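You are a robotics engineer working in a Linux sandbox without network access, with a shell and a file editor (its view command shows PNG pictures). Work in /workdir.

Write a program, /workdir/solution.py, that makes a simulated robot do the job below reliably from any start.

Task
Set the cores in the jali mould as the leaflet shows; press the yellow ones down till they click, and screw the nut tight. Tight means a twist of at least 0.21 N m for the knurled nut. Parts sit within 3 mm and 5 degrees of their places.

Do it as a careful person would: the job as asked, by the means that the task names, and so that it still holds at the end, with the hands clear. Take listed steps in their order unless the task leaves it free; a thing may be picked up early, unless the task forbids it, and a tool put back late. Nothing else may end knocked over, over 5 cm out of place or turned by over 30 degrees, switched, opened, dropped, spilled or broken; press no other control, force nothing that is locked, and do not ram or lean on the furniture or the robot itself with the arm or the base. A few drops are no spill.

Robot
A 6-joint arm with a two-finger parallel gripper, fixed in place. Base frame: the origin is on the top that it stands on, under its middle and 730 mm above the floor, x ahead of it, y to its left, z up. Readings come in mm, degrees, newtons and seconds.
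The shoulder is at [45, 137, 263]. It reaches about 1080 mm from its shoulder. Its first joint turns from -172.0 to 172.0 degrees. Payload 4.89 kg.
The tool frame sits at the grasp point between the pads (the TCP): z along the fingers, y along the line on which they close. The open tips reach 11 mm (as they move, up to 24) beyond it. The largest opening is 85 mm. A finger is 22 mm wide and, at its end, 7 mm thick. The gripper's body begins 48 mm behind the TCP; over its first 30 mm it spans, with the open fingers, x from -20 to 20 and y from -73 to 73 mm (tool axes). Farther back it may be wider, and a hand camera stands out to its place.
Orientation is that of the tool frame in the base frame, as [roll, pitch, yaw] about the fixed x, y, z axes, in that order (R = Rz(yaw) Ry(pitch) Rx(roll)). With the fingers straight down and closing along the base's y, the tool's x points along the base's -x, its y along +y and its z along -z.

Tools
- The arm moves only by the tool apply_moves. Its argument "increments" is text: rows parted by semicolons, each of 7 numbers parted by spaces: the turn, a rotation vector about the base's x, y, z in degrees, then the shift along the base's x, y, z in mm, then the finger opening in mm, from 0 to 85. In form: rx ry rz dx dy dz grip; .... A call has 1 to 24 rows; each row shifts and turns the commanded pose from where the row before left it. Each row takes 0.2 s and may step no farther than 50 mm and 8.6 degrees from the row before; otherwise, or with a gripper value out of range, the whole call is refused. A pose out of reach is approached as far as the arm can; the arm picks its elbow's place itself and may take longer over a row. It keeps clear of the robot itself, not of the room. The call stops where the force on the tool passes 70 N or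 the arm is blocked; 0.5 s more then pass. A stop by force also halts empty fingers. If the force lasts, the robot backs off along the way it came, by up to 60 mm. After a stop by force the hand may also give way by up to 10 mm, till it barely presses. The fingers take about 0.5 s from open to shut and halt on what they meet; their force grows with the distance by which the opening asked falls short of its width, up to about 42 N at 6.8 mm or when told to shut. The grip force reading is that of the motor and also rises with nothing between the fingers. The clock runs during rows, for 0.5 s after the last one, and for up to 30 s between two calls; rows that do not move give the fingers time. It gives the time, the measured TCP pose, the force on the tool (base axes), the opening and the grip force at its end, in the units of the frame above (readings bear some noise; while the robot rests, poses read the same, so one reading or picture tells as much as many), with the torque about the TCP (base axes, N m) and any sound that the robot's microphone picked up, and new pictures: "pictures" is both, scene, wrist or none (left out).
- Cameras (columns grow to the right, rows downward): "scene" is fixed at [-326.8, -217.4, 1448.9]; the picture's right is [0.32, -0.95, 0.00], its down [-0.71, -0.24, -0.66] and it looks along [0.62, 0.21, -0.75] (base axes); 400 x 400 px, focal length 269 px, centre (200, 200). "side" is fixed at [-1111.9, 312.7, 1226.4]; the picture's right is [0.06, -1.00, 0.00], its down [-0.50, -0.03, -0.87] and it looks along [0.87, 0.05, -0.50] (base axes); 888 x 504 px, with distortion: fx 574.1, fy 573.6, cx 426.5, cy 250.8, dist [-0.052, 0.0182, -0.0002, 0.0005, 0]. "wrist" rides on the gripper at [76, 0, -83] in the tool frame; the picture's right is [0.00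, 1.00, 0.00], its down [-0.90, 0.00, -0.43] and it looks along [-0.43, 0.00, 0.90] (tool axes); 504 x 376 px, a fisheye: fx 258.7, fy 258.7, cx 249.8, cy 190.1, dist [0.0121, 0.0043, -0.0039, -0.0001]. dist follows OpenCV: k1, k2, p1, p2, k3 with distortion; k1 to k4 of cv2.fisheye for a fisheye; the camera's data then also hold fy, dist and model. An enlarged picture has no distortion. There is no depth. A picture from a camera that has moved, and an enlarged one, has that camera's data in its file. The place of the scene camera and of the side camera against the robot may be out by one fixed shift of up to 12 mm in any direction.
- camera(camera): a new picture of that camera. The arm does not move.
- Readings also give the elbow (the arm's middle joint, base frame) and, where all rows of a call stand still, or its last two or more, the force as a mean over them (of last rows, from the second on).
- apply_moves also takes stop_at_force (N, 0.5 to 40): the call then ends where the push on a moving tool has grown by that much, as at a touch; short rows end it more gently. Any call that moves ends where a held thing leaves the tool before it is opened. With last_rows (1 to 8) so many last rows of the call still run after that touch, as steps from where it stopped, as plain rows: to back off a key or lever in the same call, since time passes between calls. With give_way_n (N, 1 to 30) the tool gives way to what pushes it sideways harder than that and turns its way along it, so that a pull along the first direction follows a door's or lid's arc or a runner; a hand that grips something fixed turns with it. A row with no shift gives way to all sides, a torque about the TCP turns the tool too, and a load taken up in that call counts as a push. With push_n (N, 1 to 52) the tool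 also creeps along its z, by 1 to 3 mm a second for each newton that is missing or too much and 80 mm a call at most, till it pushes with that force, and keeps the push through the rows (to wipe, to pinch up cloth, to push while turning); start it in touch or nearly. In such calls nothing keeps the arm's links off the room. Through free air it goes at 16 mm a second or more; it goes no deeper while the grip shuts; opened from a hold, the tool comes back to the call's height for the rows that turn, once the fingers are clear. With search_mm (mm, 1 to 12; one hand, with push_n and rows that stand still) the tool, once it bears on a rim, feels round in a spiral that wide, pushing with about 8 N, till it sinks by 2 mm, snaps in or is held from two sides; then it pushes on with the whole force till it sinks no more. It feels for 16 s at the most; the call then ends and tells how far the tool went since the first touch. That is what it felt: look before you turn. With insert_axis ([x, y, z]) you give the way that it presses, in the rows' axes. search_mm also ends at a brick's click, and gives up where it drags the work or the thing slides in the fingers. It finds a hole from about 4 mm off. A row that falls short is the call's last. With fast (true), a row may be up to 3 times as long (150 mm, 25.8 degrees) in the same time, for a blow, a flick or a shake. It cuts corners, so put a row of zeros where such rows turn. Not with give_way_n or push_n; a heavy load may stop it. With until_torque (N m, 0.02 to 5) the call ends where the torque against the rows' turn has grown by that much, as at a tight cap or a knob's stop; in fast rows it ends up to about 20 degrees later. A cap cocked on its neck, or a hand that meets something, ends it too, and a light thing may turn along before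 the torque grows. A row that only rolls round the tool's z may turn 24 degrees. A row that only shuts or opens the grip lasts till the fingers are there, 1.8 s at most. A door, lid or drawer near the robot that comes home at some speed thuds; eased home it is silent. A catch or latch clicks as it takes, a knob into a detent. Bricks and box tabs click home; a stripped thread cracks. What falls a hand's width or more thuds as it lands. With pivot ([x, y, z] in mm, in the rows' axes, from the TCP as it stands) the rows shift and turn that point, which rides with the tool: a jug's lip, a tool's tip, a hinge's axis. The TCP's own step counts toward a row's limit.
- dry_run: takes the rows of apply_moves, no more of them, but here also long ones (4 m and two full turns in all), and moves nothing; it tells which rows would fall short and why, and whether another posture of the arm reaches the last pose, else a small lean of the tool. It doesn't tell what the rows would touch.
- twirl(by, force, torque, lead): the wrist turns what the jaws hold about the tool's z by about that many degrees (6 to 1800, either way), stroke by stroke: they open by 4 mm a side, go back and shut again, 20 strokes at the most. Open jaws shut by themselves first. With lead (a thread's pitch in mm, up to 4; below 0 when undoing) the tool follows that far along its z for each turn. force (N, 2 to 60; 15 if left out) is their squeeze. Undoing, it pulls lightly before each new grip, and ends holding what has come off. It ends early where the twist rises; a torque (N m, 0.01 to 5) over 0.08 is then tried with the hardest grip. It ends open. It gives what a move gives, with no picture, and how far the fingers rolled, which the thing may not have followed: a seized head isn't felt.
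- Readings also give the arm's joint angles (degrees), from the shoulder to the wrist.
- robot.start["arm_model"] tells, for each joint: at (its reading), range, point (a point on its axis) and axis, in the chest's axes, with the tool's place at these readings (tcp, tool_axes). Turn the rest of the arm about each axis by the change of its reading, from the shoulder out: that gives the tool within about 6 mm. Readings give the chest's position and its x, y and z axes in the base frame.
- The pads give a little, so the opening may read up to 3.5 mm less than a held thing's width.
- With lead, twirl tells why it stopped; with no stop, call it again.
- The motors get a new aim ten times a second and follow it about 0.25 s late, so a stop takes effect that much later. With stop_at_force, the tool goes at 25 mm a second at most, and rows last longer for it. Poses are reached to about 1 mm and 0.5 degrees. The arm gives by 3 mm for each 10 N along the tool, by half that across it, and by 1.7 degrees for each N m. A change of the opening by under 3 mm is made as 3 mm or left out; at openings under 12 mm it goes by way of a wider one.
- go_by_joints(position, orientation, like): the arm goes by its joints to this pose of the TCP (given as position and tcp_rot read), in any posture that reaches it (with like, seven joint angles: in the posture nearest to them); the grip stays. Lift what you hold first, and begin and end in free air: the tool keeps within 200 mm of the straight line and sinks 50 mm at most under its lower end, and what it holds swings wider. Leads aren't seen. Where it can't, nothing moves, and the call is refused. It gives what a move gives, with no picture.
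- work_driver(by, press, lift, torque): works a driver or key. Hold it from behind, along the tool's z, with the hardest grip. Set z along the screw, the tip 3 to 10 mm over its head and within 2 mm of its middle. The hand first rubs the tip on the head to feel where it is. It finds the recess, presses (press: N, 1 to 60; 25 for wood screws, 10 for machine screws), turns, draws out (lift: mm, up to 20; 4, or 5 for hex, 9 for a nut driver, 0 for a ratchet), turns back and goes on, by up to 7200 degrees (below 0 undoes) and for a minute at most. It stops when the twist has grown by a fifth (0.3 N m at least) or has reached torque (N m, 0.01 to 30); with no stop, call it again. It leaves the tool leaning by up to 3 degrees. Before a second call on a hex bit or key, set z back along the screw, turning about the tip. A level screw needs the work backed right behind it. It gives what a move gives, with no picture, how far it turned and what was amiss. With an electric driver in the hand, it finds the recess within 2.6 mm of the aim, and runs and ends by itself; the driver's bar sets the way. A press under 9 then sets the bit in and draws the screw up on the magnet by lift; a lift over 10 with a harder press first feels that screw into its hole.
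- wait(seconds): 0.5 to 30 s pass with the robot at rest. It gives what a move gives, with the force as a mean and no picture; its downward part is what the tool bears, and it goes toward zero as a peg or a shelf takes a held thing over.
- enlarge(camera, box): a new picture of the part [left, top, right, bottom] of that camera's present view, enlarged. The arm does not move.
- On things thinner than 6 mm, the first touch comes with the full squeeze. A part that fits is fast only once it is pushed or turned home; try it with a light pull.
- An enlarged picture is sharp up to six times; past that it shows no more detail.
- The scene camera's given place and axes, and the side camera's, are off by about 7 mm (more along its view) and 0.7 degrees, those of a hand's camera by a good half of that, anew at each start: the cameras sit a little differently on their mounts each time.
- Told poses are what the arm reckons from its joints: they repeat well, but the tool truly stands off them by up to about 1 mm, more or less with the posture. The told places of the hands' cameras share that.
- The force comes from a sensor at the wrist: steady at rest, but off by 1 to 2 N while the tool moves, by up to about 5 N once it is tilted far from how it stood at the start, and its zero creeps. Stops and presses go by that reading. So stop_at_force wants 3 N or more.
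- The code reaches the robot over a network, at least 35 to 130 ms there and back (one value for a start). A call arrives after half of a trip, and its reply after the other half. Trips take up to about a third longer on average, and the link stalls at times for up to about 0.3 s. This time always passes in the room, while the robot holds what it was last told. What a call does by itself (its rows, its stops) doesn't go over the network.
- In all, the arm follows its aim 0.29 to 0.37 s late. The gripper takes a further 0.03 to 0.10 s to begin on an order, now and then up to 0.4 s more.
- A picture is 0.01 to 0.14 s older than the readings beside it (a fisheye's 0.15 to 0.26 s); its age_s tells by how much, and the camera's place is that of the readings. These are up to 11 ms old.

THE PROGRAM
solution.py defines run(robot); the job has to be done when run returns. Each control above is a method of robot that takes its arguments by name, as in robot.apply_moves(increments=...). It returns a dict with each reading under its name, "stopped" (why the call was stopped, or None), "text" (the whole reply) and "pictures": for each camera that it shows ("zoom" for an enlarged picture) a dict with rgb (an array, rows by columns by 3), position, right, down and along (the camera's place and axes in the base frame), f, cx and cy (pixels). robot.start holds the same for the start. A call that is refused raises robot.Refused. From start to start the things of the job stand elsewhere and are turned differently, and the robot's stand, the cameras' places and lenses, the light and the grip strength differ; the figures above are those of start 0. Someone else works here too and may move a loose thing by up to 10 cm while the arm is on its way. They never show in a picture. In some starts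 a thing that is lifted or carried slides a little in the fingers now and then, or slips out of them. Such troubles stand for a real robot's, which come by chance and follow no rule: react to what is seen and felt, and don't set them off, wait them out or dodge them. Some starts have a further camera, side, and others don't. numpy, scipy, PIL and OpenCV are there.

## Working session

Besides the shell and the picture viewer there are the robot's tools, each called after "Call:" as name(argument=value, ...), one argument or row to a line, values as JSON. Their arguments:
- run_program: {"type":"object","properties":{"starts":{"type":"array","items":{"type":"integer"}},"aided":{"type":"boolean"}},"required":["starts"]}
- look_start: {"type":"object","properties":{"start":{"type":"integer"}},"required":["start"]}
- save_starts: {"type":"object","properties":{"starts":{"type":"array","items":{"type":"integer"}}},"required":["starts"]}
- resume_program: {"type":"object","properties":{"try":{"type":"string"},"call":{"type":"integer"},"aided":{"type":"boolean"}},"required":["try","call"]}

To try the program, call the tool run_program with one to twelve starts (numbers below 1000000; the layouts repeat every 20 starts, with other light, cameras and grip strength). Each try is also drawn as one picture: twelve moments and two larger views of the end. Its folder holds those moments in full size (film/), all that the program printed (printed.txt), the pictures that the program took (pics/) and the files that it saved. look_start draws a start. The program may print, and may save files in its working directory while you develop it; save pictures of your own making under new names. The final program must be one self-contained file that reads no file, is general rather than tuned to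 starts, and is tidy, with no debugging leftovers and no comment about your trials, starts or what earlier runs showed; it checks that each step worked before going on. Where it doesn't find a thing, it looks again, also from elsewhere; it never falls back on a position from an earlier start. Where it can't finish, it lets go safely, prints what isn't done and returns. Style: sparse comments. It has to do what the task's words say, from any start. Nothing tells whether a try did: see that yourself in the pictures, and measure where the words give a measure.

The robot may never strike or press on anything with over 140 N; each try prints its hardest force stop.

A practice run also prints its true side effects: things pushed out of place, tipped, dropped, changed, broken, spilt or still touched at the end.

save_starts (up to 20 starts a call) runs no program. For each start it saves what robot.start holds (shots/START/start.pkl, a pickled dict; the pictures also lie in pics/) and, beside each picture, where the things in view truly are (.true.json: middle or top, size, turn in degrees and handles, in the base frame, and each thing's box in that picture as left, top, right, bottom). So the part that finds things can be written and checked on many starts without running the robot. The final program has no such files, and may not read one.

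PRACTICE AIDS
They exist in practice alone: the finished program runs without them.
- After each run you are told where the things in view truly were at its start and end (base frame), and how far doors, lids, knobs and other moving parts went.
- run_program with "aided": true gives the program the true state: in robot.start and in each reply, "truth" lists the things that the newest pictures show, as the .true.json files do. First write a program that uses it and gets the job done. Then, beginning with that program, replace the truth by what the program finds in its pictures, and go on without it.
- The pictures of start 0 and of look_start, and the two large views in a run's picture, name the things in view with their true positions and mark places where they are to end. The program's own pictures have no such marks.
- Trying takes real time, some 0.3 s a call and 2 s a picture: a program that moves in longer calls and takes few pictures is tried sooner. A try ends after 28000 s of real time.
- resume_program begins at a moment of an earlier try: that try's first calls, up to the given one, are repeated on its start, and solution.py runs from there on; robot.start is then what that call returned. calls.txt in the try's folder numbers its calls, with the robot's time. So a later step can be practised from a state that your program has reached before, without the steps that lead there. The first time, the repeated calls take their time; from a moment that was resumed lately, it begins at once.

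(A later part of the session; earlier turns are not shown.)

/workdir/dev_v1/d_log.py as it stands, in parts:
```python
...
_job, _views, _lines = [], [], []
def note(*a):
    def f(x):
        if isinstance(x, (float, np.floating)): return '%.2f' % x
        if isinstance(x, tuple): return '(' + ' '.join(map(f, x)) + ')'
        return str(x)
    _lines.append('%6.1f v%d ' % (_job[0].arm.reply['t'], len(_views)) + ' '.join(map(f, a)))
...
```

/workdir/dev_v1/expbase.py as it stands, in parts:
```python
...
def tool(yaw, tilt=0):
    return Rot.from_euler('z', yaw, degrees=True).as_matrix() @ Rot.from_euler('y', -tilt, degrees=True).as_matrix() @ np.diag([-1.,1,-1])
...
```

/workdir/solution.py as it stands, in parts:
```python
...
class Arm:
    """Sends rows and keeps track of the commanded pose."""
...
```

```bash
cd /workdir/dev; cp ../solution.py final_v2.py; cat > d_trace.py <<'E'


# ---- practice only: trace every call, stop early
STOP_AT = 135
class Enough(BaseException): pass
_mv = Arm.read
def _trace(self, reply):
    _mv(self, reply)
    if _job and hasattr(_job[0], 'arm') and hasattr(self, 'aim'):
        note('    call', self.tool[:3, 3], 'w', self.width, 'ask', self.opening, 'F', self.force, reply.get('stopped'), reply.get('heard'), reply['text'][-200:].replace('\n', ' | ') if 'felt' in reply['text'] or 'sank' in reply['text'] else '')
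        if reply['t'] > STOP_AT: raise Enough
Arm.read = _trace
_run2 = run
def run(robot):
    try: _run2(robot)
    except Enough: pass
E
cat build.sh; sh build.sh d_log.py d_trace.py
```

```text
cd /workdir/dev; cat p1_geom.py p2_models.py p3_vision.py p4_arm.py p5_find.py p6_scene.py p7_plan.py p8_job.py $1 > ../solution.py; python -m py_compile ../solution.py && wc -l ../solution.py
2157 ../solution.py
```

Call:
run_program(
  starts=[82],
)

```text
start 82: the program ran to its end; ended at 949 s after 569 calls; force stops 0; side effects: none; picture: runs/037_start82/film.png
truly, at the start (base frame, mm): petal core middle [710.0, -61.0, 29.0], turned 89.0 degrees; petal core middle [940.0, -228.0, 29.0], turned 110.0 degrees; petal core middle [818.0, -200.0, 29.0], turned -142.0 degrees; petal core middle [780.0, -396.0, 29.0], turned -164.0 degrees; fan core middle [168.0, -396.0, 29.0], turned 58.0 degrees; fan core middle [444.0, -517.0, 29.0], turned 168.0 degrees; fan core middle [391.0, -92.0, 29.0], turned 100.0 degrees; fan core middle [323.0, -261.0, 29.0], turned 75.0 degrees; centre core middle [352.0, -443.0, 26.0], turned -18.0 degrees; small round core middle [872.0, -429.0, 12.0], turned -68.0 degrees; small round core middle [752.0, -491.0, 12.0], turned 5.0 degrees; small round core middle [608.0, -68.0, 12.0], turned 10.0 degrees; knurled nut middle [325.0, -347.0, 8.0], turned 112.0 degrees; jali mould middle [550.0, -340.0, 37.0], turned 180.0 degrees
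truly, at the end (base frame, mm): petal core middle [486.0, -404.0, 33.0], turned 45.0 degrees; petal core middle [487.0, -276.0, 33.0], turned 135.0 degrees; petal core middle [614.0, -276.0, 33.0], turned -135.0 degrees; petal core middle [614.0, -404.0, 33.0], turned 135.0 degrees; fan core middle [457.0, -340.0, 33.0], turned -90.0 degrees; fan core middle [550.0, -433.0, 33.0], turned 0.0 degrees; fan core middle [643.0, -340.0, 33.0], turned 90.0 degrees; fan core middle [550.0, -247.0, 33.0], turned 179.0 degrees; centre core middle [550.0, -340.0, 30.0], turned 12.0 degrees; small round core middle [603.0, -340.0, 33.0], turned 23.0 degrees; small round core middle [550.0, -287.0, 33.0], turned -58.0 degrees; small round core middle [497.0, -340.0, 33.0], turned 31.0 degrees; small round core middle [550.0, -393.0, 33.0], turned -8.0 degrees; knurled nut middle [550.0, -340.0, 64.0], turned 113.0 degrees; jali mould middle [550.0, -340.0, 37.0], turned 180.0 degrees; leaflet middle [580.0, -663.0, 133.0], turned 180.0 degrees
seated 14 t 949.4 cpu 49 troubles 2
```

```bash
cd /workdir/runs/037_start82; sed -n 1,50p notes.txt | cut -c1-220; grep -n TROUBLE notes.txt; diff <(head -70 calls.txt) <(head -70 ../036_start82/calls.txt) | head -20
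```

```text
   2.3 v1 sighted 0.96 [ 548.65 -342.92   -0.14]
  24.3 v9 leaflet 0.92 483.58 [ 582.44 -566.27    0.  ]
  40.3 v12 mould [ 549.5  -340.32   -0.01] 0.04 0.97 7
  52.0 v14 examined centre core [ 351.75 -442.94   20.8 ] ([ 351.54 -443.06   20.8 ] 0.97) 48 16 False
  57.6 v15 there 0.96 (1.00 0.97) 0.11
  59.6 v15 gripped 46.80 48 [-0.24 -0.04  0.58] [0.07 0.05 0.38]
  59.6 v16 shut 0.95 [0.11 0.24 0.  ] [0. 0. 0.]
  64.5 v17 grip centre core 0.94 False [ 0.  -0.  -0.1] [-0.    0.17 -0.  ]
  64.5 v18 mouldcheck 0.96 1247.62 (0.70 0.00)
  69.0 v19 grip centre core 0.95 False [-0.    0.01 -0.04] [-0.    0.04 -0.  ]
  74.1 v20 grip centre core 0.95 False [-0.   -0.01 -0.06] [-0.    0.14  0.  ]
  74.1 v20 insert True 51.61 [ 0.35 -0.27] [-0.08 -0.03  0.36]
  74.1 v21 mouldcheck 0.95 1151.93 (0.59 0.01)
  81.8 v21   REPLY None | stopped in row 3: it sank and bears again, or is held from two sides; the commanded pose is now the measured one | [ 549.6 -340.2   37.6] 46.80
  84.1 v21 insert True -0.39 [0.18 0.58] [0.13 0.34 0.3 ]
  87.4 v22 seated centre core 0.95 [0.45 0.45 0.27] 0.14
  92.0 v24 examined knurled nut [ 324.15 -346.5     8.  ] ([ 324.24 -346.62    8.  ] 0.99) 29 16 False
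  97.8 v25 there 0.95 (1.00 1.00) 0.25
  99.2 v25 gripped 30.00 29 [-0.14 -0.58  0.12] [-0.22  0.32  0.44]
  99.2 v26 shut 0.93 [-0.13  0.02  0.  ] [0.   0.   0.45]
 104.2 v27 grip knurled nut 0.94 False [-0.    0.04 -0.16] [-0.13  0.08 -0.23]
 104.2 v28 mouldcheck 0.95 1288.77 (0.48 0.01)
 107.2 v29 grip knurled nut 0.96 False [ 0.    0.04 -0.14] [-0.07  0.04 -0.2 ]
 111.5 v29 insert True 7.51 [0.01 0.18] [-0.02  0.18  0.21]
 112.8 v30 nut 0.98 [-0.03  0.42  7.64]
 177.0 v30 twirl [ 549.8 -339.8   89.2] None 1010.00 45.20
 177.0 v31 nut 0.97 [0.68 0.26 4.24]
 240.6 v31 twirl [ 549.9 -339.8   86.2] None 900.00 45.20
 240.6 v32 nut 1.00 [0.51 0.43 1.32]
 278.2 v32   REPLY None | the twist at the wrist rose to the torque asked for | [ 549.8 -339.4   85.1] 45.20
 278.2 v32 twirl [ 549.8 -339.4   85.1] the twist at the wrist rose to the torque asked for 267.00 45.20
 278.2 v33 nut 0.92 [-0.02  0.96 -0.23]
 285.4 v33 tighten [0.31 0.35 0.39 0.38] 28.10
 295.6 v35 examined yellow core [602.35 -69.87  12.  ] ([602.46 -69.81  12.  ] 0.97) 14 16 False
 300.9 v36 there 0.97 (1.00 1.00) 0.19
 302.3 v36 gripped 14.00 14 [-0.52 -0.29 -0.03] [ 0.93 -1.03 -0.58]
 302.3 v37 shut 0.94 [-0.54  0.74  0.  ] [-0.   -1.07 -0.  ]
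 312.0 v38 grip yellow core 1.00 False [-0.   -0.13  0.02] [ 0.6 -0.  -0. ]
 319.7 v39 stood -0.23 [ 0.73 -3.   -1.03]
 327.6 v41 examined yellow core [ 539.78 -119.26   23.2 ] ([ 539.85 -119.41   23.2 ] 0.96) 14 16 False
 333.1 v42 there 0.97 (1.00 1.00) 0.24
 334.7 v42 gripped 13.70 14 [-0.15 -0.29  0.02] [-0.16 -0.07  0.41]
 334.7 v43 shut 0.86 [ 0.07 -0.04  0.  ] [0. 0. 0.]
 339.5 v44 grip yellow core 0.93 False [0.   0.03 0.06] [-0.02  0.02 -0.  ]
 339.5 v45 mouldcheck 0.98 1350.13 (0.71 0.01)
 343.9 v46 grip yellow core 0.98 False [-0.   0.1  0.1] [ 0. -0. -0.]
 349.1 v46 insert True 0.95 [-0.3  -0.09] [ 0.09  0.28 -0.2 ]
 351.0 v46 press [-1.99  3.04 14.6 ] -0.30 False
 352.5 v46   REPLY snap | None | [ 496.6 -340.4   70.5] 13.70
 352.5 v46 press [-1.98  6.39 22.27] -1.00 True
62: 403.5 v56 TROUBLE Trouble('the yellow core slipped out') [ 540.4 -137.1  146.5] 0.00
90: 517.6 v80 TROUBLE Trouble('the yellow core slipped out') [ 773.6 -337.5  100.4] 0.00
4,70c4,70
< 4 9.3 s apply_moves
< 5 10.6 s apply_moves
< 6 10.7 s enlarge
< 7 10.8 s camera
< 8 13.9 s apply_moves
< 9 15.2 s apply_moves
< 10 15.2 s enlarge
< 11 15.3 s camera
< 12 18.4 s apply_moves
< 13 19.7 s apply_moves
< 14 19.8 s enlarge
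< 15 19.9 s camera
< 16 23.0 s apply_moves
< 17 24.3 s apply_moves
< 18 24.4 s enlarge
< 19 24.5 s camera
< 20 28.7 s apply_moves
< 21 30.0 s apply_moves
< 22 30.1 s enlarge
```

```bash
cd /workdir; cat > solution.py <<'E'
def run(robot):
    s = robot.start
    print('R', s['t'], s['position'], s['tcp_rot'], 'F', s['wrist_force'], 'w', s['grip_width'], 'ff', s['finger_force'], s['stopped'], s.get('heard'))
E
```

```text
(no output)
```

Call:
resume_program(
  try="runs/036_start82",
  call=52,
)

```text
start 82: the program ran to its end; ended at 78 s after 0 calls; force stops 0; side effects: jm hub is still touched; picture: runs/038_start82/film.png
truly, at the start (base frame, mm): petal core middle [710.0, -61.0, 29.0], turned 89.0 degrees; petal core middle [940.0, -228.0, 29.0], turned 110.0 degrees; petal core middle [818.0, -200.0, 29.0], turned -142.0 degrees; petal core middle [780.0, -396.0, 29.0], turned -164.0 degrees; fan core middle [168.0, -396.0, 29.0], turned 58.0 degrees; fan core middle [444.0, -517.0, 29.0], turned 168.0 degrees; fan core middle [391.0, -92.0, 29.0], turned 100.0 degrees; fan core middle [323.0, -261.0, 29.0], turned 75.0 degrees; centre core middle [352.0, -443.0, 26.0], turned -18.0 degrees; small round core middle [872.0, -429.0, 12.0], turned -68.0 degrees; small round core middle [752.0, -491.0, 12.0], turned 5.0 degrees; small round core middle [608.0, -68.0, 12.0], turned 10.0 degrees; knurled nut middle [325.0, -347.0, 8.0], turned 112.0 degrees; jali mould middle [550.0, -340.0, 37.0], turned 180.0 degrees
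truly, at the end (base frame, mm): petal core middle [710.0, -61.0, 29.0], turned 89.0 degrees; petal core middle [940.0, -228.0, 29.0], turned 110.0 degrees; petal core middle [818.0, -200.0, 29.0], turned -142.0 degrees; petal core middle [780.0, -396.0, 29.0], turned -164.0 degrees; fan core middle [168.0, -396.0, 29.0], turned 58.0 degrees; fan core middle [444.0, -517.0, 29.0], turned 168.0 degrees; fan core middle [391.0, -92.0, 29.0], turned 100.0 degrees; fan core middle [323.0, -261.0, 29.0], turned 75.0 degrees; centre core middle [550.0, -340.0, 32.0], turned 14.0 degrees; small round core middle [872.0, -429.0, 12.0], turned -68.0 degrees; small round core middle [752.0, -491.0, 12.0], turned 5.0 degrees; small round core middle [608.0, -68.0, 12.0], turned 10.0 degrees; knurled nut middle [325.0, -347.0, 8.0], turned 112.0 degrees; jali mould middle [550.0, -340.0, 37.0], turned 180.0 degrees; leaflet middle [580.0, -663.0, 133.0], turned 180.0 degrees
R 78.2 [549.5, -339.6, 70.3] [179.5, 0.3, 29.6] F [0.2, 0.2, 0.0] w 25.0 ff 23.9 stopped in row 3: the held thing left the tool; the commanded pose is now the measured one None
```

Call:
resume_program(
  try="runs/036_start82",
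  call=63,
)

```text
start 82: the program ran to its end; ended at 97 s after 0 calls; force stops 0; side effects: jm dot3 on the floor; jm pan was pushed out of place; jm hub is still touched; picture: runs/039_start82/film.png
truly, at the start (base frame, mm): petal core middle [710.0, -61.0, 29.0], turned 89.0 degrees; petal core middle [940.0, -228.0, 29.0], turned 110.0 degrees; petal core middle [818.0, -200.0, 29.0], turned -142.0 degrees; petal core middle [780.0, -396.0, 29.0], turned -164.0 degrees; fan core middle [168.0, -396.0, 29.0], turned 58.0 degrees; fan core middle [444.0, -517.0, 29.0], turned 168.0 degrees; fan core middle [391.0, -92.0, 29.0], turned 100.0 degrees; fan core middle [323.0, -261.0, 29.0], turned 75.0 degrees; centre core middle [352.0, -443.0, 26.0], turned -18.0 degrees; small round core middle [872.0, -429.0, 12.0], turned -68.0 degrees; small round core middle [752.0, -491.0, 12.0], turned 5.0 degrees; small round core middle [608.0, -68.0, 12.0], turned 10.0 degrees; knurled nut middle [325.0, -347.0, 8.0], turned 112.0 degrees; jali mould middle [550.0, -340.0, 37.0], turned 180.0 degrees
truly, at the end (base frame, mm): petal core middle [710.0, -61.0, 29.0], turned 89.0 degrees; petal core middle [940.0, -228.0, 29.0], turned 110.0 degrees; petal core middle [818.0, -200.0, 29.0], turned -142.0 degrees; petal core middle [780.0, -396.0, 29.0], turned -164.0 degrees; fan core middle [168.0, -396.0, 29.0], turned 58.0 degrees; fan core middle [444.0, -517.0, 29.0], turned 168.0 degrees; fan core middle [328.0, 26.0, 29.0], turned 146.0 degrees; fan core middle [323.0, -261.0, 29.0], turned 75.0 degrees; centre core middle [503.0, -128.0, 88.0], turned 35.0 degrees; small round core middle [872.0, -429.0, 12.0], turned -68.0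 degrees; small round core middle [752.0, -491.0, 12.0], turned 5.0 degrees; jali mould middle [504.0, -130.0, 37.0], turned -180.0 degrees
R 97.1 [504.1, -127.1, 95.9] [179.3, 0.8, 49.1] F [7.9, -17.7, 2.6] w 46.4 ff 22.9 None None
```

Call:
resume_program(
  try="runs/036_start82",
  call=61,
)

```text
start 82: the program ran to its end; ended at 92 s after 0 calls; force stops 0; side effects: jm hub is still touched; picture: runs/040_start82/film.png
truly, at the start (base frame, mm): petal core middle [710.0, -61.0, 29.0], turned 89.0 degrees; petal core middle [940.0, -228.0, 29.0], turned 110.0 degrees; petal core middle [818.0, -200.0, 29.0], turned -142.0 degrees; petal core middle [780.0, -396.0, 29.0], turned -164.0 degrees; fan core middle [168.0, -396.0, 29.0], turned 58.0 degrees; fan core middle [444.0, -517.0, 29.0], turned 168.0 degrees; fan core middle [391.0, -92.0, 29.0], turned 100.0 degrees; fan core middle [323.0, -261.0, 29.0], turned 75.0 degrees; centre core middle [352.0, -443.0, 26.0], turned -18.0 degrees; small round core middle [872.0, -429.0, 12.0], turned -68.0 degrees; small round core middle [752.0, -491.0, 12.0], turned 5.0 degrees; small round core middle [608.0, -68.0, 12.0], turned 10.0 degrees; knurled nut middle [325.0, -347.0, 8.0], turned 112.0 degrees; jali mould middle [550.0, -340.0, 37.0], turned 180.0 degrees
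truly, at the end (base frame, mm): petal core middle [710.0, -61.0, 29.0], turned 89.0 degrees; petal core middle [940.0, -228.0, 29.0], turned 110.0 degrees; petal core middle [818.0, -200.0, 29.0], turned -142.0 degrees; petal core middle [780.0, -396.0, 29.0], turned -164.0 degrees; fan core middle [168.0, -396.0, 29.0], turned 58.0 degrees; fan core middle [444.0, -517.0, 29.0], turned 168.0 degrees; fan core middle [391.0, -92.0, 29.0], turned 100.0 degrees; fan core middle [323.0, -261.0, 29.0], turned 75.0 degrees; centre core middle [550.0, -341.0, 84.0], turned 12.0 degrees; small round core middle [872.0, -429.0, 12.0], turned -68.0 degrees; small round core middle [752.0, -491.0, 12.0], turned 5.0 degrees; small round core middle [608.0, -68.0, 12.0], turned 10.0 degrees; jali mould middle [550.0, -340.0, 37.0], turned -180.0 degrees; leaflet middle [580.0, -663.0, 133.0], turned 180.0 degrees
R 92.1 [550.3, -341.0, 91.3] [-179.3, 0.2, 29.7] F [-0.2, 0.0, -0.6] w 46.8 ff 24.1 None None
```

Call:
resume_program(
  try="runs/036_start82",
  call=62,
)

```text
start 82: the program ran to its end; ended at 95 s after 0 calls; force stops 0; side effects: jm hub is still touched; picture: runs/041_start82/film.png
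truly, at the start (base frame, mm): petal core middle [710.0, -61.0, 29.0], turned 89.0 degrees; petal core middle [940.0, -228.0, 29.0], turned 110.0 degrees; petal core middle [818.0, -200.0, 29.0], turned -142.0 degrees; petal core middle [780.0, -396.0, 29.0], turned -164.0 degrees; fan core middle [168.0, -396.0, 29.0], turned 58.0 degrees; fan core middle [444.0, -517.0, 29.0], turned 168.0 degrees; fan core middle [391.0, -92.0, 29.0], turned 100.0 degrees; fan core middle [323.0, -261.0, 29.0], turned 75.0 degrees; centre core middle [352.0, -443.0, 26.0], turned -18.0 degrees; small round core middle [872.0, -429.0, 12.0], turned -68.0 degrees; small round core middle [752.0, -491.0, 12.0], turned 5.0 degrees; small round core middle [608.0, -68.0, 12.0], turned 10.0 degrees; knurled nut middle [325.0, -347.0, 8.0], turned 112.0 degrees; jali mould middle [550.0, -340.0, 37.0], turned 180.0 degrees
truly, at the end (base frame, mm): petal core middle [710.0, -61.0, 29.0], turned 89.0 degrees; petal core middle [940.0, -228.0, 29.0], turned 110.0 degrees; petal core middle [818.0, -200.0, 29.0], turned -142.0 degrees; petal core middle [780.0, -396.0, 29.0], turned -164.0 degrees; fan core middle [168.0, -396.0, 29.0], turned 58.0 degrees; fan core middle [444.0, -517.0, 29.0], turned 168.0 degrees; fan core middle [391.0, -92.0, 29.0], turned 100.0 degrees; fan core middle [323.0, -261.0, 29.0], turned 75.0 degrees; centre core middle [550.0, -341.0, 85.0], turned 12.0 degrees; small round core middle [872.0, -429.0, 12.0], turned -68.0 degrees; small round core middle [752.0, -491.0, 12.0], turned 5.0 degrees; small round core middle [608.0, -68.0, 12.0], turned 10.0 degrees; jali mould middle [550.0, -340.0, 37.0], turned -180.0 degrees; leaflet middle [580.0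, -663.0, 133.0], turned 180.0 degrees
R 94.6 [550.2, -340.9, 93.2] [-179.3, 0.2, 29.7] F [-0.3, 0.1, -0.7] w 46.8 ff 23.6 None None
```

```bash
cd /workdir/dev; cat p7_plan.py
```

```text
# ---------------------------------------------------------------- planning

HOVER, TRAVEL_HEIGHT, AMPLE = 70.0, 66.0, 10.0
SLIDE, ROLL = 40.0, 22.0


@dataclass(frozen=True)
class Style:
    """How the hand comes in: its spare opening, least gap, steepest lean and level run at the end."""
    spare: int
    gap: float
    lean: float
    run_in: float = 0.0

    def way_out(self, tools):
        return -self.run_in * unit(tools[..., :3, 2] * [1, 1, 0])


ROOMY, CRAMPED, UNDERHAND, SHUT = Style(16, 2, 66), Style(7, 0.3, 66), Style(9, 0.5, 80, 80), Style(0, 2, 66)


@dataclass(eq=False)
class Grasp:
    """The tool's pose in a part's frame. With a `pull`, the part is not lifted but drawn along the table."""
    pose: np.ndarray
    width: int
    cost: float
    style: Style = ROOMY
    makeshift: bool = False
    pull: np.ndarray = None

    @property
    def opening(self):
        return self.width + self.style.spare


def axial_grasps(width, lowest, cost, steepest=90, step=15):
    """Grasps across a part's axis, with the pads' lowest corner at a given height on it."""
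    out = []
    for tilt, shallow in itertools.product(range(-steepest, steepest + 1, 15), (0, 4.5)):
        R, a = turn(EY * -tilt) @ downward(0), np.radians(abs(tilt))
        tip = [np.sign(tilt) * (19 * abs(tilt) / 90 - 11 - shallow + 11 * np.cos(a)), 0, lowest + 11 * np.sin(a)]
        if abs(tilt) > 20 or not shallow:
            out += [Grasp(flat(0, 0, azimuth) @ pose(R, tip - R[:, 2] * tip_reach(width)), width, cost + shallow)
                    for azimuth in range(0, 360, step)]
    return out


def from_below(grasps, height):
    return [replace(g, pose=pose(turn(EY * 180), EZ * height) @ g.pose, cost=g.cost + 5) for g in grasps]


def body_grasps(width, cost):
    """Grasps of a round core by its body, from the knob's side and from the base's side."""
    return axial_grasps(width, 12, cost) + from_below(axial_grasps(width, 12, cost), BODY)


def cross_grasps(place, axis, width, cost, depths=(5, 12)):
    """Grasps from all round a line on which the fingers close."""
    axes = [aligning(EY, axis) @ turn(EY * a) @ turn(EZ * flip) for a in range(0, 360, 15) for flip in (0, 180)]
    return [Grasp(pose(R, place) @ shift(EZ * (depth - tip_reach(width))), width, cost + 3 * (depth < 8))
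            for R in axes for depth in depths]


def slab_grasps(y, width, wing):
    """Grasps of a petal or fan by its body: across its flanks, and from top to base beside the knob."""
    return ([g for z in (10, 20, 30) for g in cross_grasps((0, y, z), EY, width, 12)]
            + [g for x in (-wing, wing) for g in cross_grasps((x, 0, BODY / 2), EZ, 40, 18)])


GRASPS = {CENTRE: body_grasps(48, 0) + axial_grasps(26, BODY + 2, 4) + cross_grasps((0, 0, 26), EZ, 52, 8, (-3, 5)),
          NUT: cross_grasps((0, 0, 8), EZ, 16, 12, (0, 7))
          + axial_grasps(29, 3.5, 0, 60, 30) + from_below(axial_grasps(29, 2.2, 0, 60, 30), 16)
          + [g for a in range(0, 180, 30) for g in cross_grasps((0, 0, 10.5), bearing(a), 29, 8, (4, 9))],
          ROUND: axial_grasps(14, BODY + 2, 0, 0) + axial_grasps(14, BODY + 2, 20) + body_grasps(24, 8)
          + cross_grasps((0, 0, 29), EZ, 58, 15, (1, 5)),
          PETAL: axial_grasps(14, BODY + 2, 0) + slab_grasps(0, 42, 26),
          FAN: axial_grasps(14, BODY + 2, 0) + slab_grasps(2, 28, 23)}


def pinches(part):
    """Makeshift grasps from above on whatever a part offers."""
    out, surface = [], np.vstack([s.points for s in part.kind.solids])
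    leans = [(0, 0), *itertools.product((15, 30, 45), range(0, 360, 45))]
    for yaw, lean in itertools.product(range(0, 180, 10), leans):
        T = inv(part.pose) @ pose(downward(yaw, *lean), part.middle)
        P = apply(inv(T), surface)
        x, tip = (a.reshape(-1, 1) for a in np.meshgrid(np.arange(-45, 46, 5), P[:, 2].min() + np.arange(5, 30, 3)))
        between, nearby = ((np.abs(P[:, 0] - x) < 10 + extra) & (P[:, 2] < tip - 1.5 + extra) for extra in (0, 4))
        sound, sides = between.any(1), []
        for y in (P[:, 1], -P[:, 1]):
            outermost = np.where(between, y, -99).max(1)
            sound &= np.where(nearby, y, -99).max(1) < outermost + 1.2
            touched = between & (y > outermost[:, None] - 0.6)
            sides.append(touched @ P / np.maximum(touched.sum(1, keepdims=True), 1))
        span, centre = sides[0] - sides[1], (sides[0] + sides[1]) / 2
        slant = angle_between(span, EY)
        for k in np.flatnonzero(sound & (slant < 18) & (span[:, 1] > 12) & (span[:, 1] < 66)):
            width = 2 * round(span[k, 1] / 2 + 0.5)
            held = T @ shift((x[k, 0], centre[k, 1], tip[k, 0] - tip_reach(width)))
            cost = slant[k] + 0.5 * norm(centre[k, ::2]) + 3 * max(0, 6 - tip[k, 0] + centre[k, 2])
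            out += [Grasp(held @ flat(0, 0, flip), width, cost, CRAMPED, True) for flip in (0, 180)]
    return out


def presses(part):
    """Poses of the shut fingertips with a level edge just above a part's top, best across its axis."""
    P, back = apply(part.pose, part.kind.skin), inv(part.pose)
    tops = P[P[:, 2] > P[:, 2].max() - 0.5]
    tops = tops[np.argsort(norm(tops - tops.mean(0)))[::len(tops) // 4 + 1]]
    out = []
    for lean, toward, spin in itertools.product((15, 20, 25, 30, 40, 50, 64), range(0, 360, 10), range(0, 360, 90)):
        R = downward(toward + spin, lean, toward)
        edge = R @ (EZ * tip_reach(0) - np.sign(R[2].round(3)) * [11, 7, 0])
        cost = 60 * abs(dot(bearing(toward + 90), part.pose[:3, 2]))
        out += [Grasp(back @ pose(R, top - edge + 5 * EZ), 0, cost + norm(top - part.middle), SHUT) for top in tops]
    return out


def by_width(grasps):
    return [[g for g in grasps if g.width == width] for width in sorted({g.width for g in grasps})]


@lru_cache(None)
def stage_rests(kind, moves):
    """How a part is laid down if it is to be seated in so many moves: upright, on its side or upside down."""
    rolls = range(0, 360, kind.period or 15) if moves == 3 else [0]
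    rests = [T @ flat(0, 0, roll) for T in kind.rests if round(T[2, 2]) == min(1, 3 - moves) for roll in rolls]
    return np.reshape(rests, (-1, 4, 4))


def awkwardness(tools):
    lean = angle_between(tools[..., :3, 2], -EZ)
    return lean, 0.1 * lean + lean ** 2 / 250 + 60 * np.abs(tools[..., 2, 1])


def laying_costs(kind, grasps, moves, style):
    """For each of some like grasps and each rest: how awkward it is to lay the part down so."""
    tools = stage_rests(kind, moves) @ np.array([g.pose for g in grasps])[:, None]
    balls = np.r_[hand_spheres(grasps[0].width), hand_spheres(grasps[0].opening)]
    low = (tools[..., 2, :3] @ balls[:, :3].T - balls[:, 3]).min(-1) + tools[..., 2, 3]
    lean, costs = awkwardness(tools)
    return np.where((low >= min(style.gap, 1.8)) & (lean < style.lean), costs, np.inf)


def clearances(tools, opening, solids, load=None):
    """For each tool pose: the gap between robot or load and the solids, and their height over the table."""
    balls = hand_spheres(opening)
    if load is not None:
        balls = np.r_[balls, np.c_[load, np.zeros(len(load))]]
    P, radii = [balls[:, :3] @ tools[:, :3, :3].transpose(0, 2, 1) + tools[:, None, :3, 3]], [balls[:, 3]]
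    for a, b, radius, count in arm_at(np.nan_to_num(joints_at(tools)))[1]:
        P.append(a[:, None] + (b - a)[:, None] * np.linspace(0, 1, count)[:, None])
        radii.append(np.full(count, radius))
    P = np.concatenate(P, 1)
    radii = np.broadcast_to(np.concatenate(radii), P.shape[:2])
    gaps = np.full(radii.shape, AMPLE)
    for T, s in solids:
        away = P - apply(T, s.middle)
        near = np.einsum('...i,...i', away, away) < (s.radius + radii + AMPLE) ** 2
        if near.any():
            gaps[near] = np.minimum(gaps[near], s.distance(apply(inv(T), P[near])) - radii[near])
    return gaps.min(1), (P[..., 2] - radii).min(1)


def count_near(tools, poses, distance):
    """For each tool pose: how many of the poses lie within a distance and 25 degrees of it."""
    tools, poses = tools[:, None], np.reshape(poses, (-1, 4, 4))
    turned = dot(tools[..., :3, :3], poses[:, :3, :3]).sum(-1) < 1 + 2 * np.cos(np.radians(25))
    return ((norm(tools[..., :3, 3] - poses[:, :3, 3]) < distance) & ~turned).sum(1)


@dataclass(eq=False)
class Move:
    """Where a part goes next: onto seat number `seat`, or onto the table if that is None."""
    cost: float
    goal: np.ndarray
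    seat: int
    grasp: Grasp

    def __lt__(self, other):
        return self.cost < other.cost


class Planner:
    def __init__(self, scene, arm):
        self.scene, self.arm, self.failed, self.blocked = scene, arm, [], []

    def costs(self, tools, width, style, solids):
        """How awkward it is to come down to each tool pose; infinite where it cannot be done."""
        joints, (lean, awkward) = joints_at(tools), awkwardness(tools)
        room, way_out = joint_room(joints), style.way_out(tools)
        crowding, out = np.zeros(len(tools)), np.full(len(tools), np.inf)
        ok = np.flatnonzero((room > 0) & (lean < style.lean))
        stages = [(0, 0), (1, HOVER), (1, 20), (1, 45)] + [(s, 0) for s in (0.15, 0.35, 0.6, 1) if style.run_in]
        for share, height in stages:
            if len(ok):
                there = raised(tools[ok], height)
                there[:, :3, 3] += share * way_out[ok]
                gap, low = clearances(there, width + style.spare, solids)
                crowding[ok] = np.maximum(3 * (AMPLE - gap), crowding[ok])
                ok = ok[(gap >= style.gap) & (low >= min(style.gap, 1.8)) & (joint_room(joints_at(there)) > 0)
                        & (count_near(there, self.blocked, 30) == 0)]
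        turning = np.abs(joints - joints_at(self.arm.aim)) @ [0.03, 0.03, 0.03, 0.03, 0.03, 0.04]
        wrist_height = arm_at(joints)[1][2][1][:, 2]
        strain = 1.2 * np.maximum(15 - room, 0) + np.maximum(155 - wrist_height, 0)
        out[ok] = (crowding + awkward + turning + strain)[ok]
        failures = count_near(tools, self.failed, 15)
        return np.where(failures < 2, out + 40 * failures, np.inf)

    def grasp_costs(self, part, grasps, style):
        """The costs of some grasps of one width; infinite where the hand cannot get there."""
        tools, width = part.pose @ np.array([g.pose for g in grasps]), grasps[0].width
        solids = self.scene.obstacles(part)
        costs = self.costs(tools, width, style, solids) + [g.cost for g in grasps]
        ok = np.flatnonzero(np.isfinite(costs))
        free = np.ones(len(ok), bool)
        for closing in (width, width + style.spare // 2):
            free &= np.min(clearances(tools[ok], closing, solids), 0) >= min(style.gap, 1.8)
        for height in (0,) if style.run_in else (0, 10, 25):
            free &= clearances(raised(tools[ok], height), width + style.spare, part.solids)[0] > 0.3
        costs[ok[~free]] = np.inf
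        return costs + 15 * (1 - unit((tools @ CAMERA_HOUSING)[:, :3] + EZ * HOVER - part.middle)[:, 2])

    def grasps(self, part, moves, style):
        """The feasible grasps with which a part can be laid down for so many moves, most promising first."""
        out = []
        for group in by_width(GRASPS[part.kind]):
            putting = replace(ROOMY, lean=5 if moves == 1 else style.lean)
            laying = laying_costs(part.kind, group, moves, putting).min(1, initial=np.inf)
            ok = np.flatnonzero(np.isfinite(laying))
            if len(ok):
                costs = self.grasp_costs(part, [group[k] for k in ok], style)
                out += [(cost + laying[k], replace(group[k], cost=cost, style=style))
                        for k, cost in zip(ok, costs) if cost < np.inf]
        return [grasp for _, grasp in sorted(out, key=lambda g: g[0])]

    def spots(self, part):
        """Free places on the table within easy reach, nearest first."""
        table = Convex([(*p[:2], z) for p in self.scene.table_points for z in (-99, 99)])
        P = np.mgrid[-900:901:20, -900:901:20, 3:4].reshape(3, -1).T.astype(float)
        P = P[(np.abs(norm((P - SHOULDER)[:, :2]) - 570) < 210) & (table.distance(P) < -part.kind.radius / 2)]
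        gaps = np.min([distance_to(self.scene.obstacles(part), P + EZ * z) for z in (0, 20)], 0) - part.kind.radius
        costs = 0.02 * norm(P - part.middle) + 0.01 * norm(P - self.scene.mould[:3, 3]) + 0.3 * np.maximum(45 - gaps, 0)
        out = []
        for k in np.argsort(costs):
            if gaps[k] > 12 and len(out) < 10 and all(norm(P[k] - other) > 50 for _, other in out):
                out.append((costs[k], P[k]))
        return out

    def puts(self, part, grasp, moves, spots, gap=ROOMY.gap):
        """Where a part in this grasp can go if it is to be seated in so many moves, best first."""
        kind, style = part.kind, replace(ROOMY, gap=gap, lean=12 if moves == 1 else grasp.style.lean + 2)
        if moves == 1:
            seats = {k: self.scene.seat(kind, k) for k in self.scene.free_seats(kind)}
            goals = [[Move(0.03 * norm(seat.middle - part.middle), seat.pose @ flat(0, 0, yaw), k, grasp)
                      for yaw in range(0, 360, kind.period or 15)] for k, seat in seats.items()]
        else:
            laying = laying_costs(kind, [grasp], moves, style)[0]
            rests = [flat(0, 0, yaw) @ stage_rests(kind, moves)[k]
                     for k in np.argsort(laying)[:2] if np.isfinite(laying[k]) for yaw in range(0, 360, 20)]
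            goals = [[Move(cost, shift((spot - apply(T, kind.middle)) * [1, 1, 0]) @ T, None, grasp)
                      for cost, spot in spots] for T in rests if spots]
        each = list(itertools.chain(*goals))
        tools = np.reshape([move.goal for move in each], (-1, 4, 4)) @ grasp.pose
        for move, cost in zip(each, self.costs(tools, grasp.width, style, self.scene.obstacles(part))):
            move.cost += cost + grasp.cost
        return sorted(move for move in map(min, goals) if np.isfinite(move.cost))

    def first_sound(self, options, part, moves):
        """The first option from which the further moves can be made, or None."""
        with self.scene.without(part):
            sound = (m for m in options if moves == 1 or self.pick(Part(part.kind, m.goal), moves - 1, ROOMY, 2))
            return next(sound, None)

    def pick(self, part, moves, style, breadth=6):
        """The best first of so many moves that seat a part, or None."""
        grasps, options = self.grasps(part, moves, style), []
        spots = self.spots(part) if grasps and moves > 1 else []
        for grasp in grasps[:40]:
            if len(options) < breadth:
                options += filter(None, [self.puts(part, grasp, moves, spots)])
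        ranked = sorted(places[0] for places in options)
        return self.first_sound(ranked + [m for places in options[:2] for m in places[2:2 * breadth:2]], part, moves)

    def fewest_moves(self, kind):
        return 1 if kind is self.scene.due() else 2

    def first_grasp(self, parts):
        for style, moves, part in itertools.product((ROOMY, CRAMPED, UNDERHAND), (1, 2, 3, 4), parts):
            move = self.pick(part, moves, style) if moves >= self.fewest_moves(part.kind) else None
            if move:
                return part, move.grasp
        options = [(cost, part, grasp) for part in parts for group in by_width(pinches(part))
                   for cost, grasp in zip(self.grasp_costs(part, group, CRAMPED), group) if cost < np.inf]
        return min(options, key=lambda option: option[0])[1:] if options else None

    def pull(self, part):
        """The part and how to draw it away from obstacles and toward a free place, or None."""
        grasps, solids = presses(part), self.scene.obstacles(part)
        grasps = list(itertools.compress(grasps, self.grasp_costs(part, grasps, SHUT) < np.inf))
        spots, skin = np.reshape([spot for _, spot in self.spots(part)], (-1, 3)), apply(part.pose, part.kind.skin)
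        shares = (0.25, 0.5, 0.75, 1)

        def gap(way):
            return min(distance_to(solids, skin + s * way).min() for s in shares)

        # A round part does not slide under the fingertips, but it rolls.
        slides = part.kind in (PETAL, FAN) or abs(part.pose[2, 2]) > 0.5
        length, angles = (SLIDE, range(0, 360, 30)) if slides else (ROLL, (90, -90))
        ways = [length * bearing(heading(part.pose[:3, 2]) + a) for a in angles]
        ways = [way for way in ways if grasps and gap(way) > 0]
        ways.sort(key=lambda way: norm(spots - part.middle - way).min(initial=999) - 8 * min(gap(way), 40))
        with self.scene.without(part):
            for way in ways:
                stages = [replace(part, pose=shift(s * way) @ part.pose) for s in shares]
                costs = sum(self.grasp_costs(stage, grasps, SHUT) for stage in stages)
                if costs.min() < np.inf:
                    return part, replace(grasps[costs.argmin()], pull=way)
        return None

    def next_grasp(self):
        """The part to take now and how: one that fell into the mould, one that is due, or one in their way."""
        scene = self.scene
        parts = [p for p in scene.loose if scene.in_mould(p)] or [p for p in scene.loose if p.kind is scene.due()]
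        parts.sort(key=lambda p: norm(p.middle - self.arm.aim[:3, 3]))
        choice = self.first_grasp(parts)
        for part, other in itertools.product(parts, scene.loose):
            if not choice and other not in parts and norm(other.middle - part.middle) < 200:
                with scene.without(other):
                    helps = self.first_grasp([part])
                choice = helps and self.first_grasp([other])
        choice = choice or next(filter(None, map(self.pull, parts)), None)
        if not choice:
            self.failed, self.blocked = [], []
            for part in parts:
                scene.forget(part)
            raise Trouble('no %s can be taken' % (parts[0].kind if parts else scene.due()).name)
        return choice

    def destination(self, part, grasp):
        """Where the held part goes next, or None."""
        for moves in range(self.fewest_moves(part.kind), 5):
            move = self.first_sound(self.puts(part, grasp, moves, self.spots(part), 0.8), part, moves)
            if move:
                return move
        return None

    def route(self, goal, opening, load=None):
        """Tool poses from here to the goal: up, across by the joints, and down."""
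        start, solids = self.arm.aim, self.scene.obstacles()
        for level, pull in itertools.product((0, 150, 180, 220, 280, 360, 450), (0, 0.8, -0.8)):
            A, B = (shift((EZ - pull * bearing(heading(T[:3, 3] - SHOULDER))) * max(0, level - T[2, 3])) @ T
                    for T in (start, goal))
            joints = joints_at(np.array([A, B]))
            if np.isnan(joints).any():
                continue
            across = arm_at(np.linspace(*joints, 61))[0]
            distance = norm(np.diff(across[:, :3, 3], axis=0)).max() * 60
            angle = max(apart(a, b)[1] for a, b in zip(across[::6], across[6::6])) * 10
            count = int(max(distance / 42, angle / 7.5)) + 1
            path = np.array([*(blend(start, A, s) for s in np.linspace(0, 1, 20)), *across,
                             *(blend(B, goal, s) for s in np.linspace(0, 1, 20))])
            (gap, low), room = clearances(path, opening, solids, load), joint_room(joints_at(path))
            for end in (0, -1):
                leeway = 0.2 * norm(path[:, :3, 3] - path[end, :3, 3]) - 1
                gap = gap + np.maximum(AMPLE - gap[end] - leeway, 0)
                low = low + np.maximum(TRAVEL_HEIGHT - low[end] - leeway, 0)
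            clear = gap.min() > AMPLE - 1 and low[20:81].min() > TRAVEL_HEIGHT - 1
            if clear and room.min() > min(room[0], 0) - 1 and not count_near(path[20:], self.blocked, 30).any():
                steps = arm_at(np.linspace(*joints, count + 1))[0][1:-1]
                return [A] * bool(level > start[2, 3]) + [*steps, B] + [goal] * bool(level > goal[2, 3])
        raise Trouble('no clear way for the arm')

    def viewpoint(self, eye, target, distance, ray=None):
        """A handy tool pose from which the camera sees the target, along a ray if one is given."""
        axes = [downward(yaw, lean, heading(target - SHOULDER)) for yaw in range(0, 360, 30)
                for lean in ((0, 20, -20, 40, -40) if ray is None else (0,))]
        if ray is not None:
            axes = [aligning(R @ [-0.25, 0, 1], ray) @ R for R in axes]
        tools = np.array([eye.facing(target, distance, R, -0.25) for R in axes])
        costs = self.costs(tools, 85 - ROOMY.spare, replace(ROOMY, gap=9), self.scene.obstacles())
        costs[clearances(tools, 85, [])[1] < TRAVEL_HEIGHT] = np.inf
        if np.isinf(costs.min()):
            raise Trouble('no place to look from')
        return tools[costs.argmin()]
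```

```bash
cd /workdir/dev; cat d_drop.py; cat ed.py; grep -n "makeshift" p*.py; grep -n "radius" p2_models.py | head; grep -n "def tip_reach" -A6 p2_models.py; python - <<'E'
import importlib.util
s=importlib.util.spec_from_file_location('s','final_v2.py'); m=importlib.util.module_from_spec(s); s.loader.exec_module(m)
for k in m.LEAFLET_ORDER: print(k.name, k.radius)
print(m.STUD_TOP, m.PIN_TOP, m.FLOOR, m.BODY)
E
```

```text
# ---- practice only: let parts fall on purpose
_glide, _dest = Job.glide, Planner.destination
_st = {}
def _d(self, part, grasp):
    m = _dest(self, part, grasp); _st['move'] = m; return m
Planner.destination = _d
def _g(self, path, step=20, settle=3):
    if 'rng' not in _st:
        _st['rng'] = np.random.default_rng(int(abs(np.asarray(self.robot.start['pictures']['wrist']['rgb']).sum())))
        _st['at'] = set(_st['rng'].choice(14, DROPS, replace=False).tolist())
    m, rng, n = _st.get('move'), _st['rng'], len(self.scene.seated)
    if not (self.kind and step == 45 and m and m.seat is not None and n in _st['at']):
        return _glide(self, path, step, settle)
    _st['move'] = None
    arm = self.arm; rows = arm.steps(list(path), 45, 8); rows += [(np.zeros(6), rows[-1][1])] * 5
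    d = np.array([np.abs(apply(inv(self.scene.mould), T[:3, 3])[:2]).max() for _, T in rows[:-3]])
    if not (d < 150).any(): return _glide(self, path, step, settle)
    _st['at'].discard(n)
    k = int(rng.choice(np.flatnonzero(d < 150))) + 1
    rows = rows[:k + 3]; grips = [0] * k + [self.grasp.width + 7] * 2 + [0]
    while rows:
        cut = len(rows) if len(rows) <= 24 else min(24, len(rows) - 10)
        arm.read(self.robot.apply_moves(increments='; '.join(' '.join('%.2f' % v for v in (*r, g)) for (r, _), g in zip(rows[:cut], grips))))
        rows, grips = rows[cut:], grips[cut:]
    arm.aim = arm.tool; arm.move([], settle=3)
    note('INJECTED', self.kind.name)
    self.go([], 1, settle=1)
    return self.travel(path[-1])
Job.glide = _g
DROPS = 4
def sub(f,a,b):
    s=open(f).read(); assert s.count(a)==1,(f,a,s.count(a)); open(f,'w').write(s.replace(a,b))
def between(f,a,b,new):
    s=open(f).read(); assert s.count(a)==1,(f,a,s.count(a)); i=s.index(a); j=s.index(b,i) if b else len(s); open(f,'w').write(s[:i]+new+s[j:])
p7_plan.py:31:    makeshift: bool = False
p8_job.py:264:        note('examined', part.kind.name, part.middle, seen and (seen.middle, seen.quality), grasp.width, grasp.style.spare, grasp.makeshift)
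p8_job.py:313:        if not -4 - 0.3 * grasp.width * grasp.makeshift < arm.width - grasp.width < 2.5:
p8_job.py:358:        move = None if self.grasp.makeshift else self.planner.destination(self.held, self.grasp)
22:def knob(radius):
23:    return Prism(ring(radius, 24), [(BODY, 1), (KNOB_TOP - 1.5, 1), (KNOB_TOP - 0.4, 0.93), (KNOB_TOP, 0.8)])
42:        self.radius = norm(self.corners - self.middle).max()
71:        for x, z, radius, facing in self.holes:
73:                P, tangents, lengths = along_outline(np.c_[ring(radius, 20) + [x, 0], np.full(20, z)], 2.0)
83:def seats_around(radius, first, turned):
84:    return [flat(0, 0, first + 90 * k) @ flat(radius, 0, turned, FLOOR) for k in range(4)]
87:def through(xs, top, radius):
88:    return [(x, z, radius, facing) for x in xs for z, facing in ((0.0, -1), (top, 1))]
222:    """Balls (x, y, z, radius) that enclose the hand; the larger ones include a margin."""
194:def tip_reach(width):
195-    """How far the fingertips reach beyond the TCP at an opening."""
196-    return 24.5 - 57.15 * (1 - np.sqrt(1 - (width / 114.3 - 0.096) ** 2))
197-
198-
199-def finger_joints(width):
200-    """(y, z) of a finger's inner and outer knuckle and of the roots of their links."""
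centre core 33.800000000000004
knurled nut 17.0
yellow core 35.247694960096325
petal core 55.13440395977815
fan core 47.77279560586757
74.0 24.0 4.0 40.0
```

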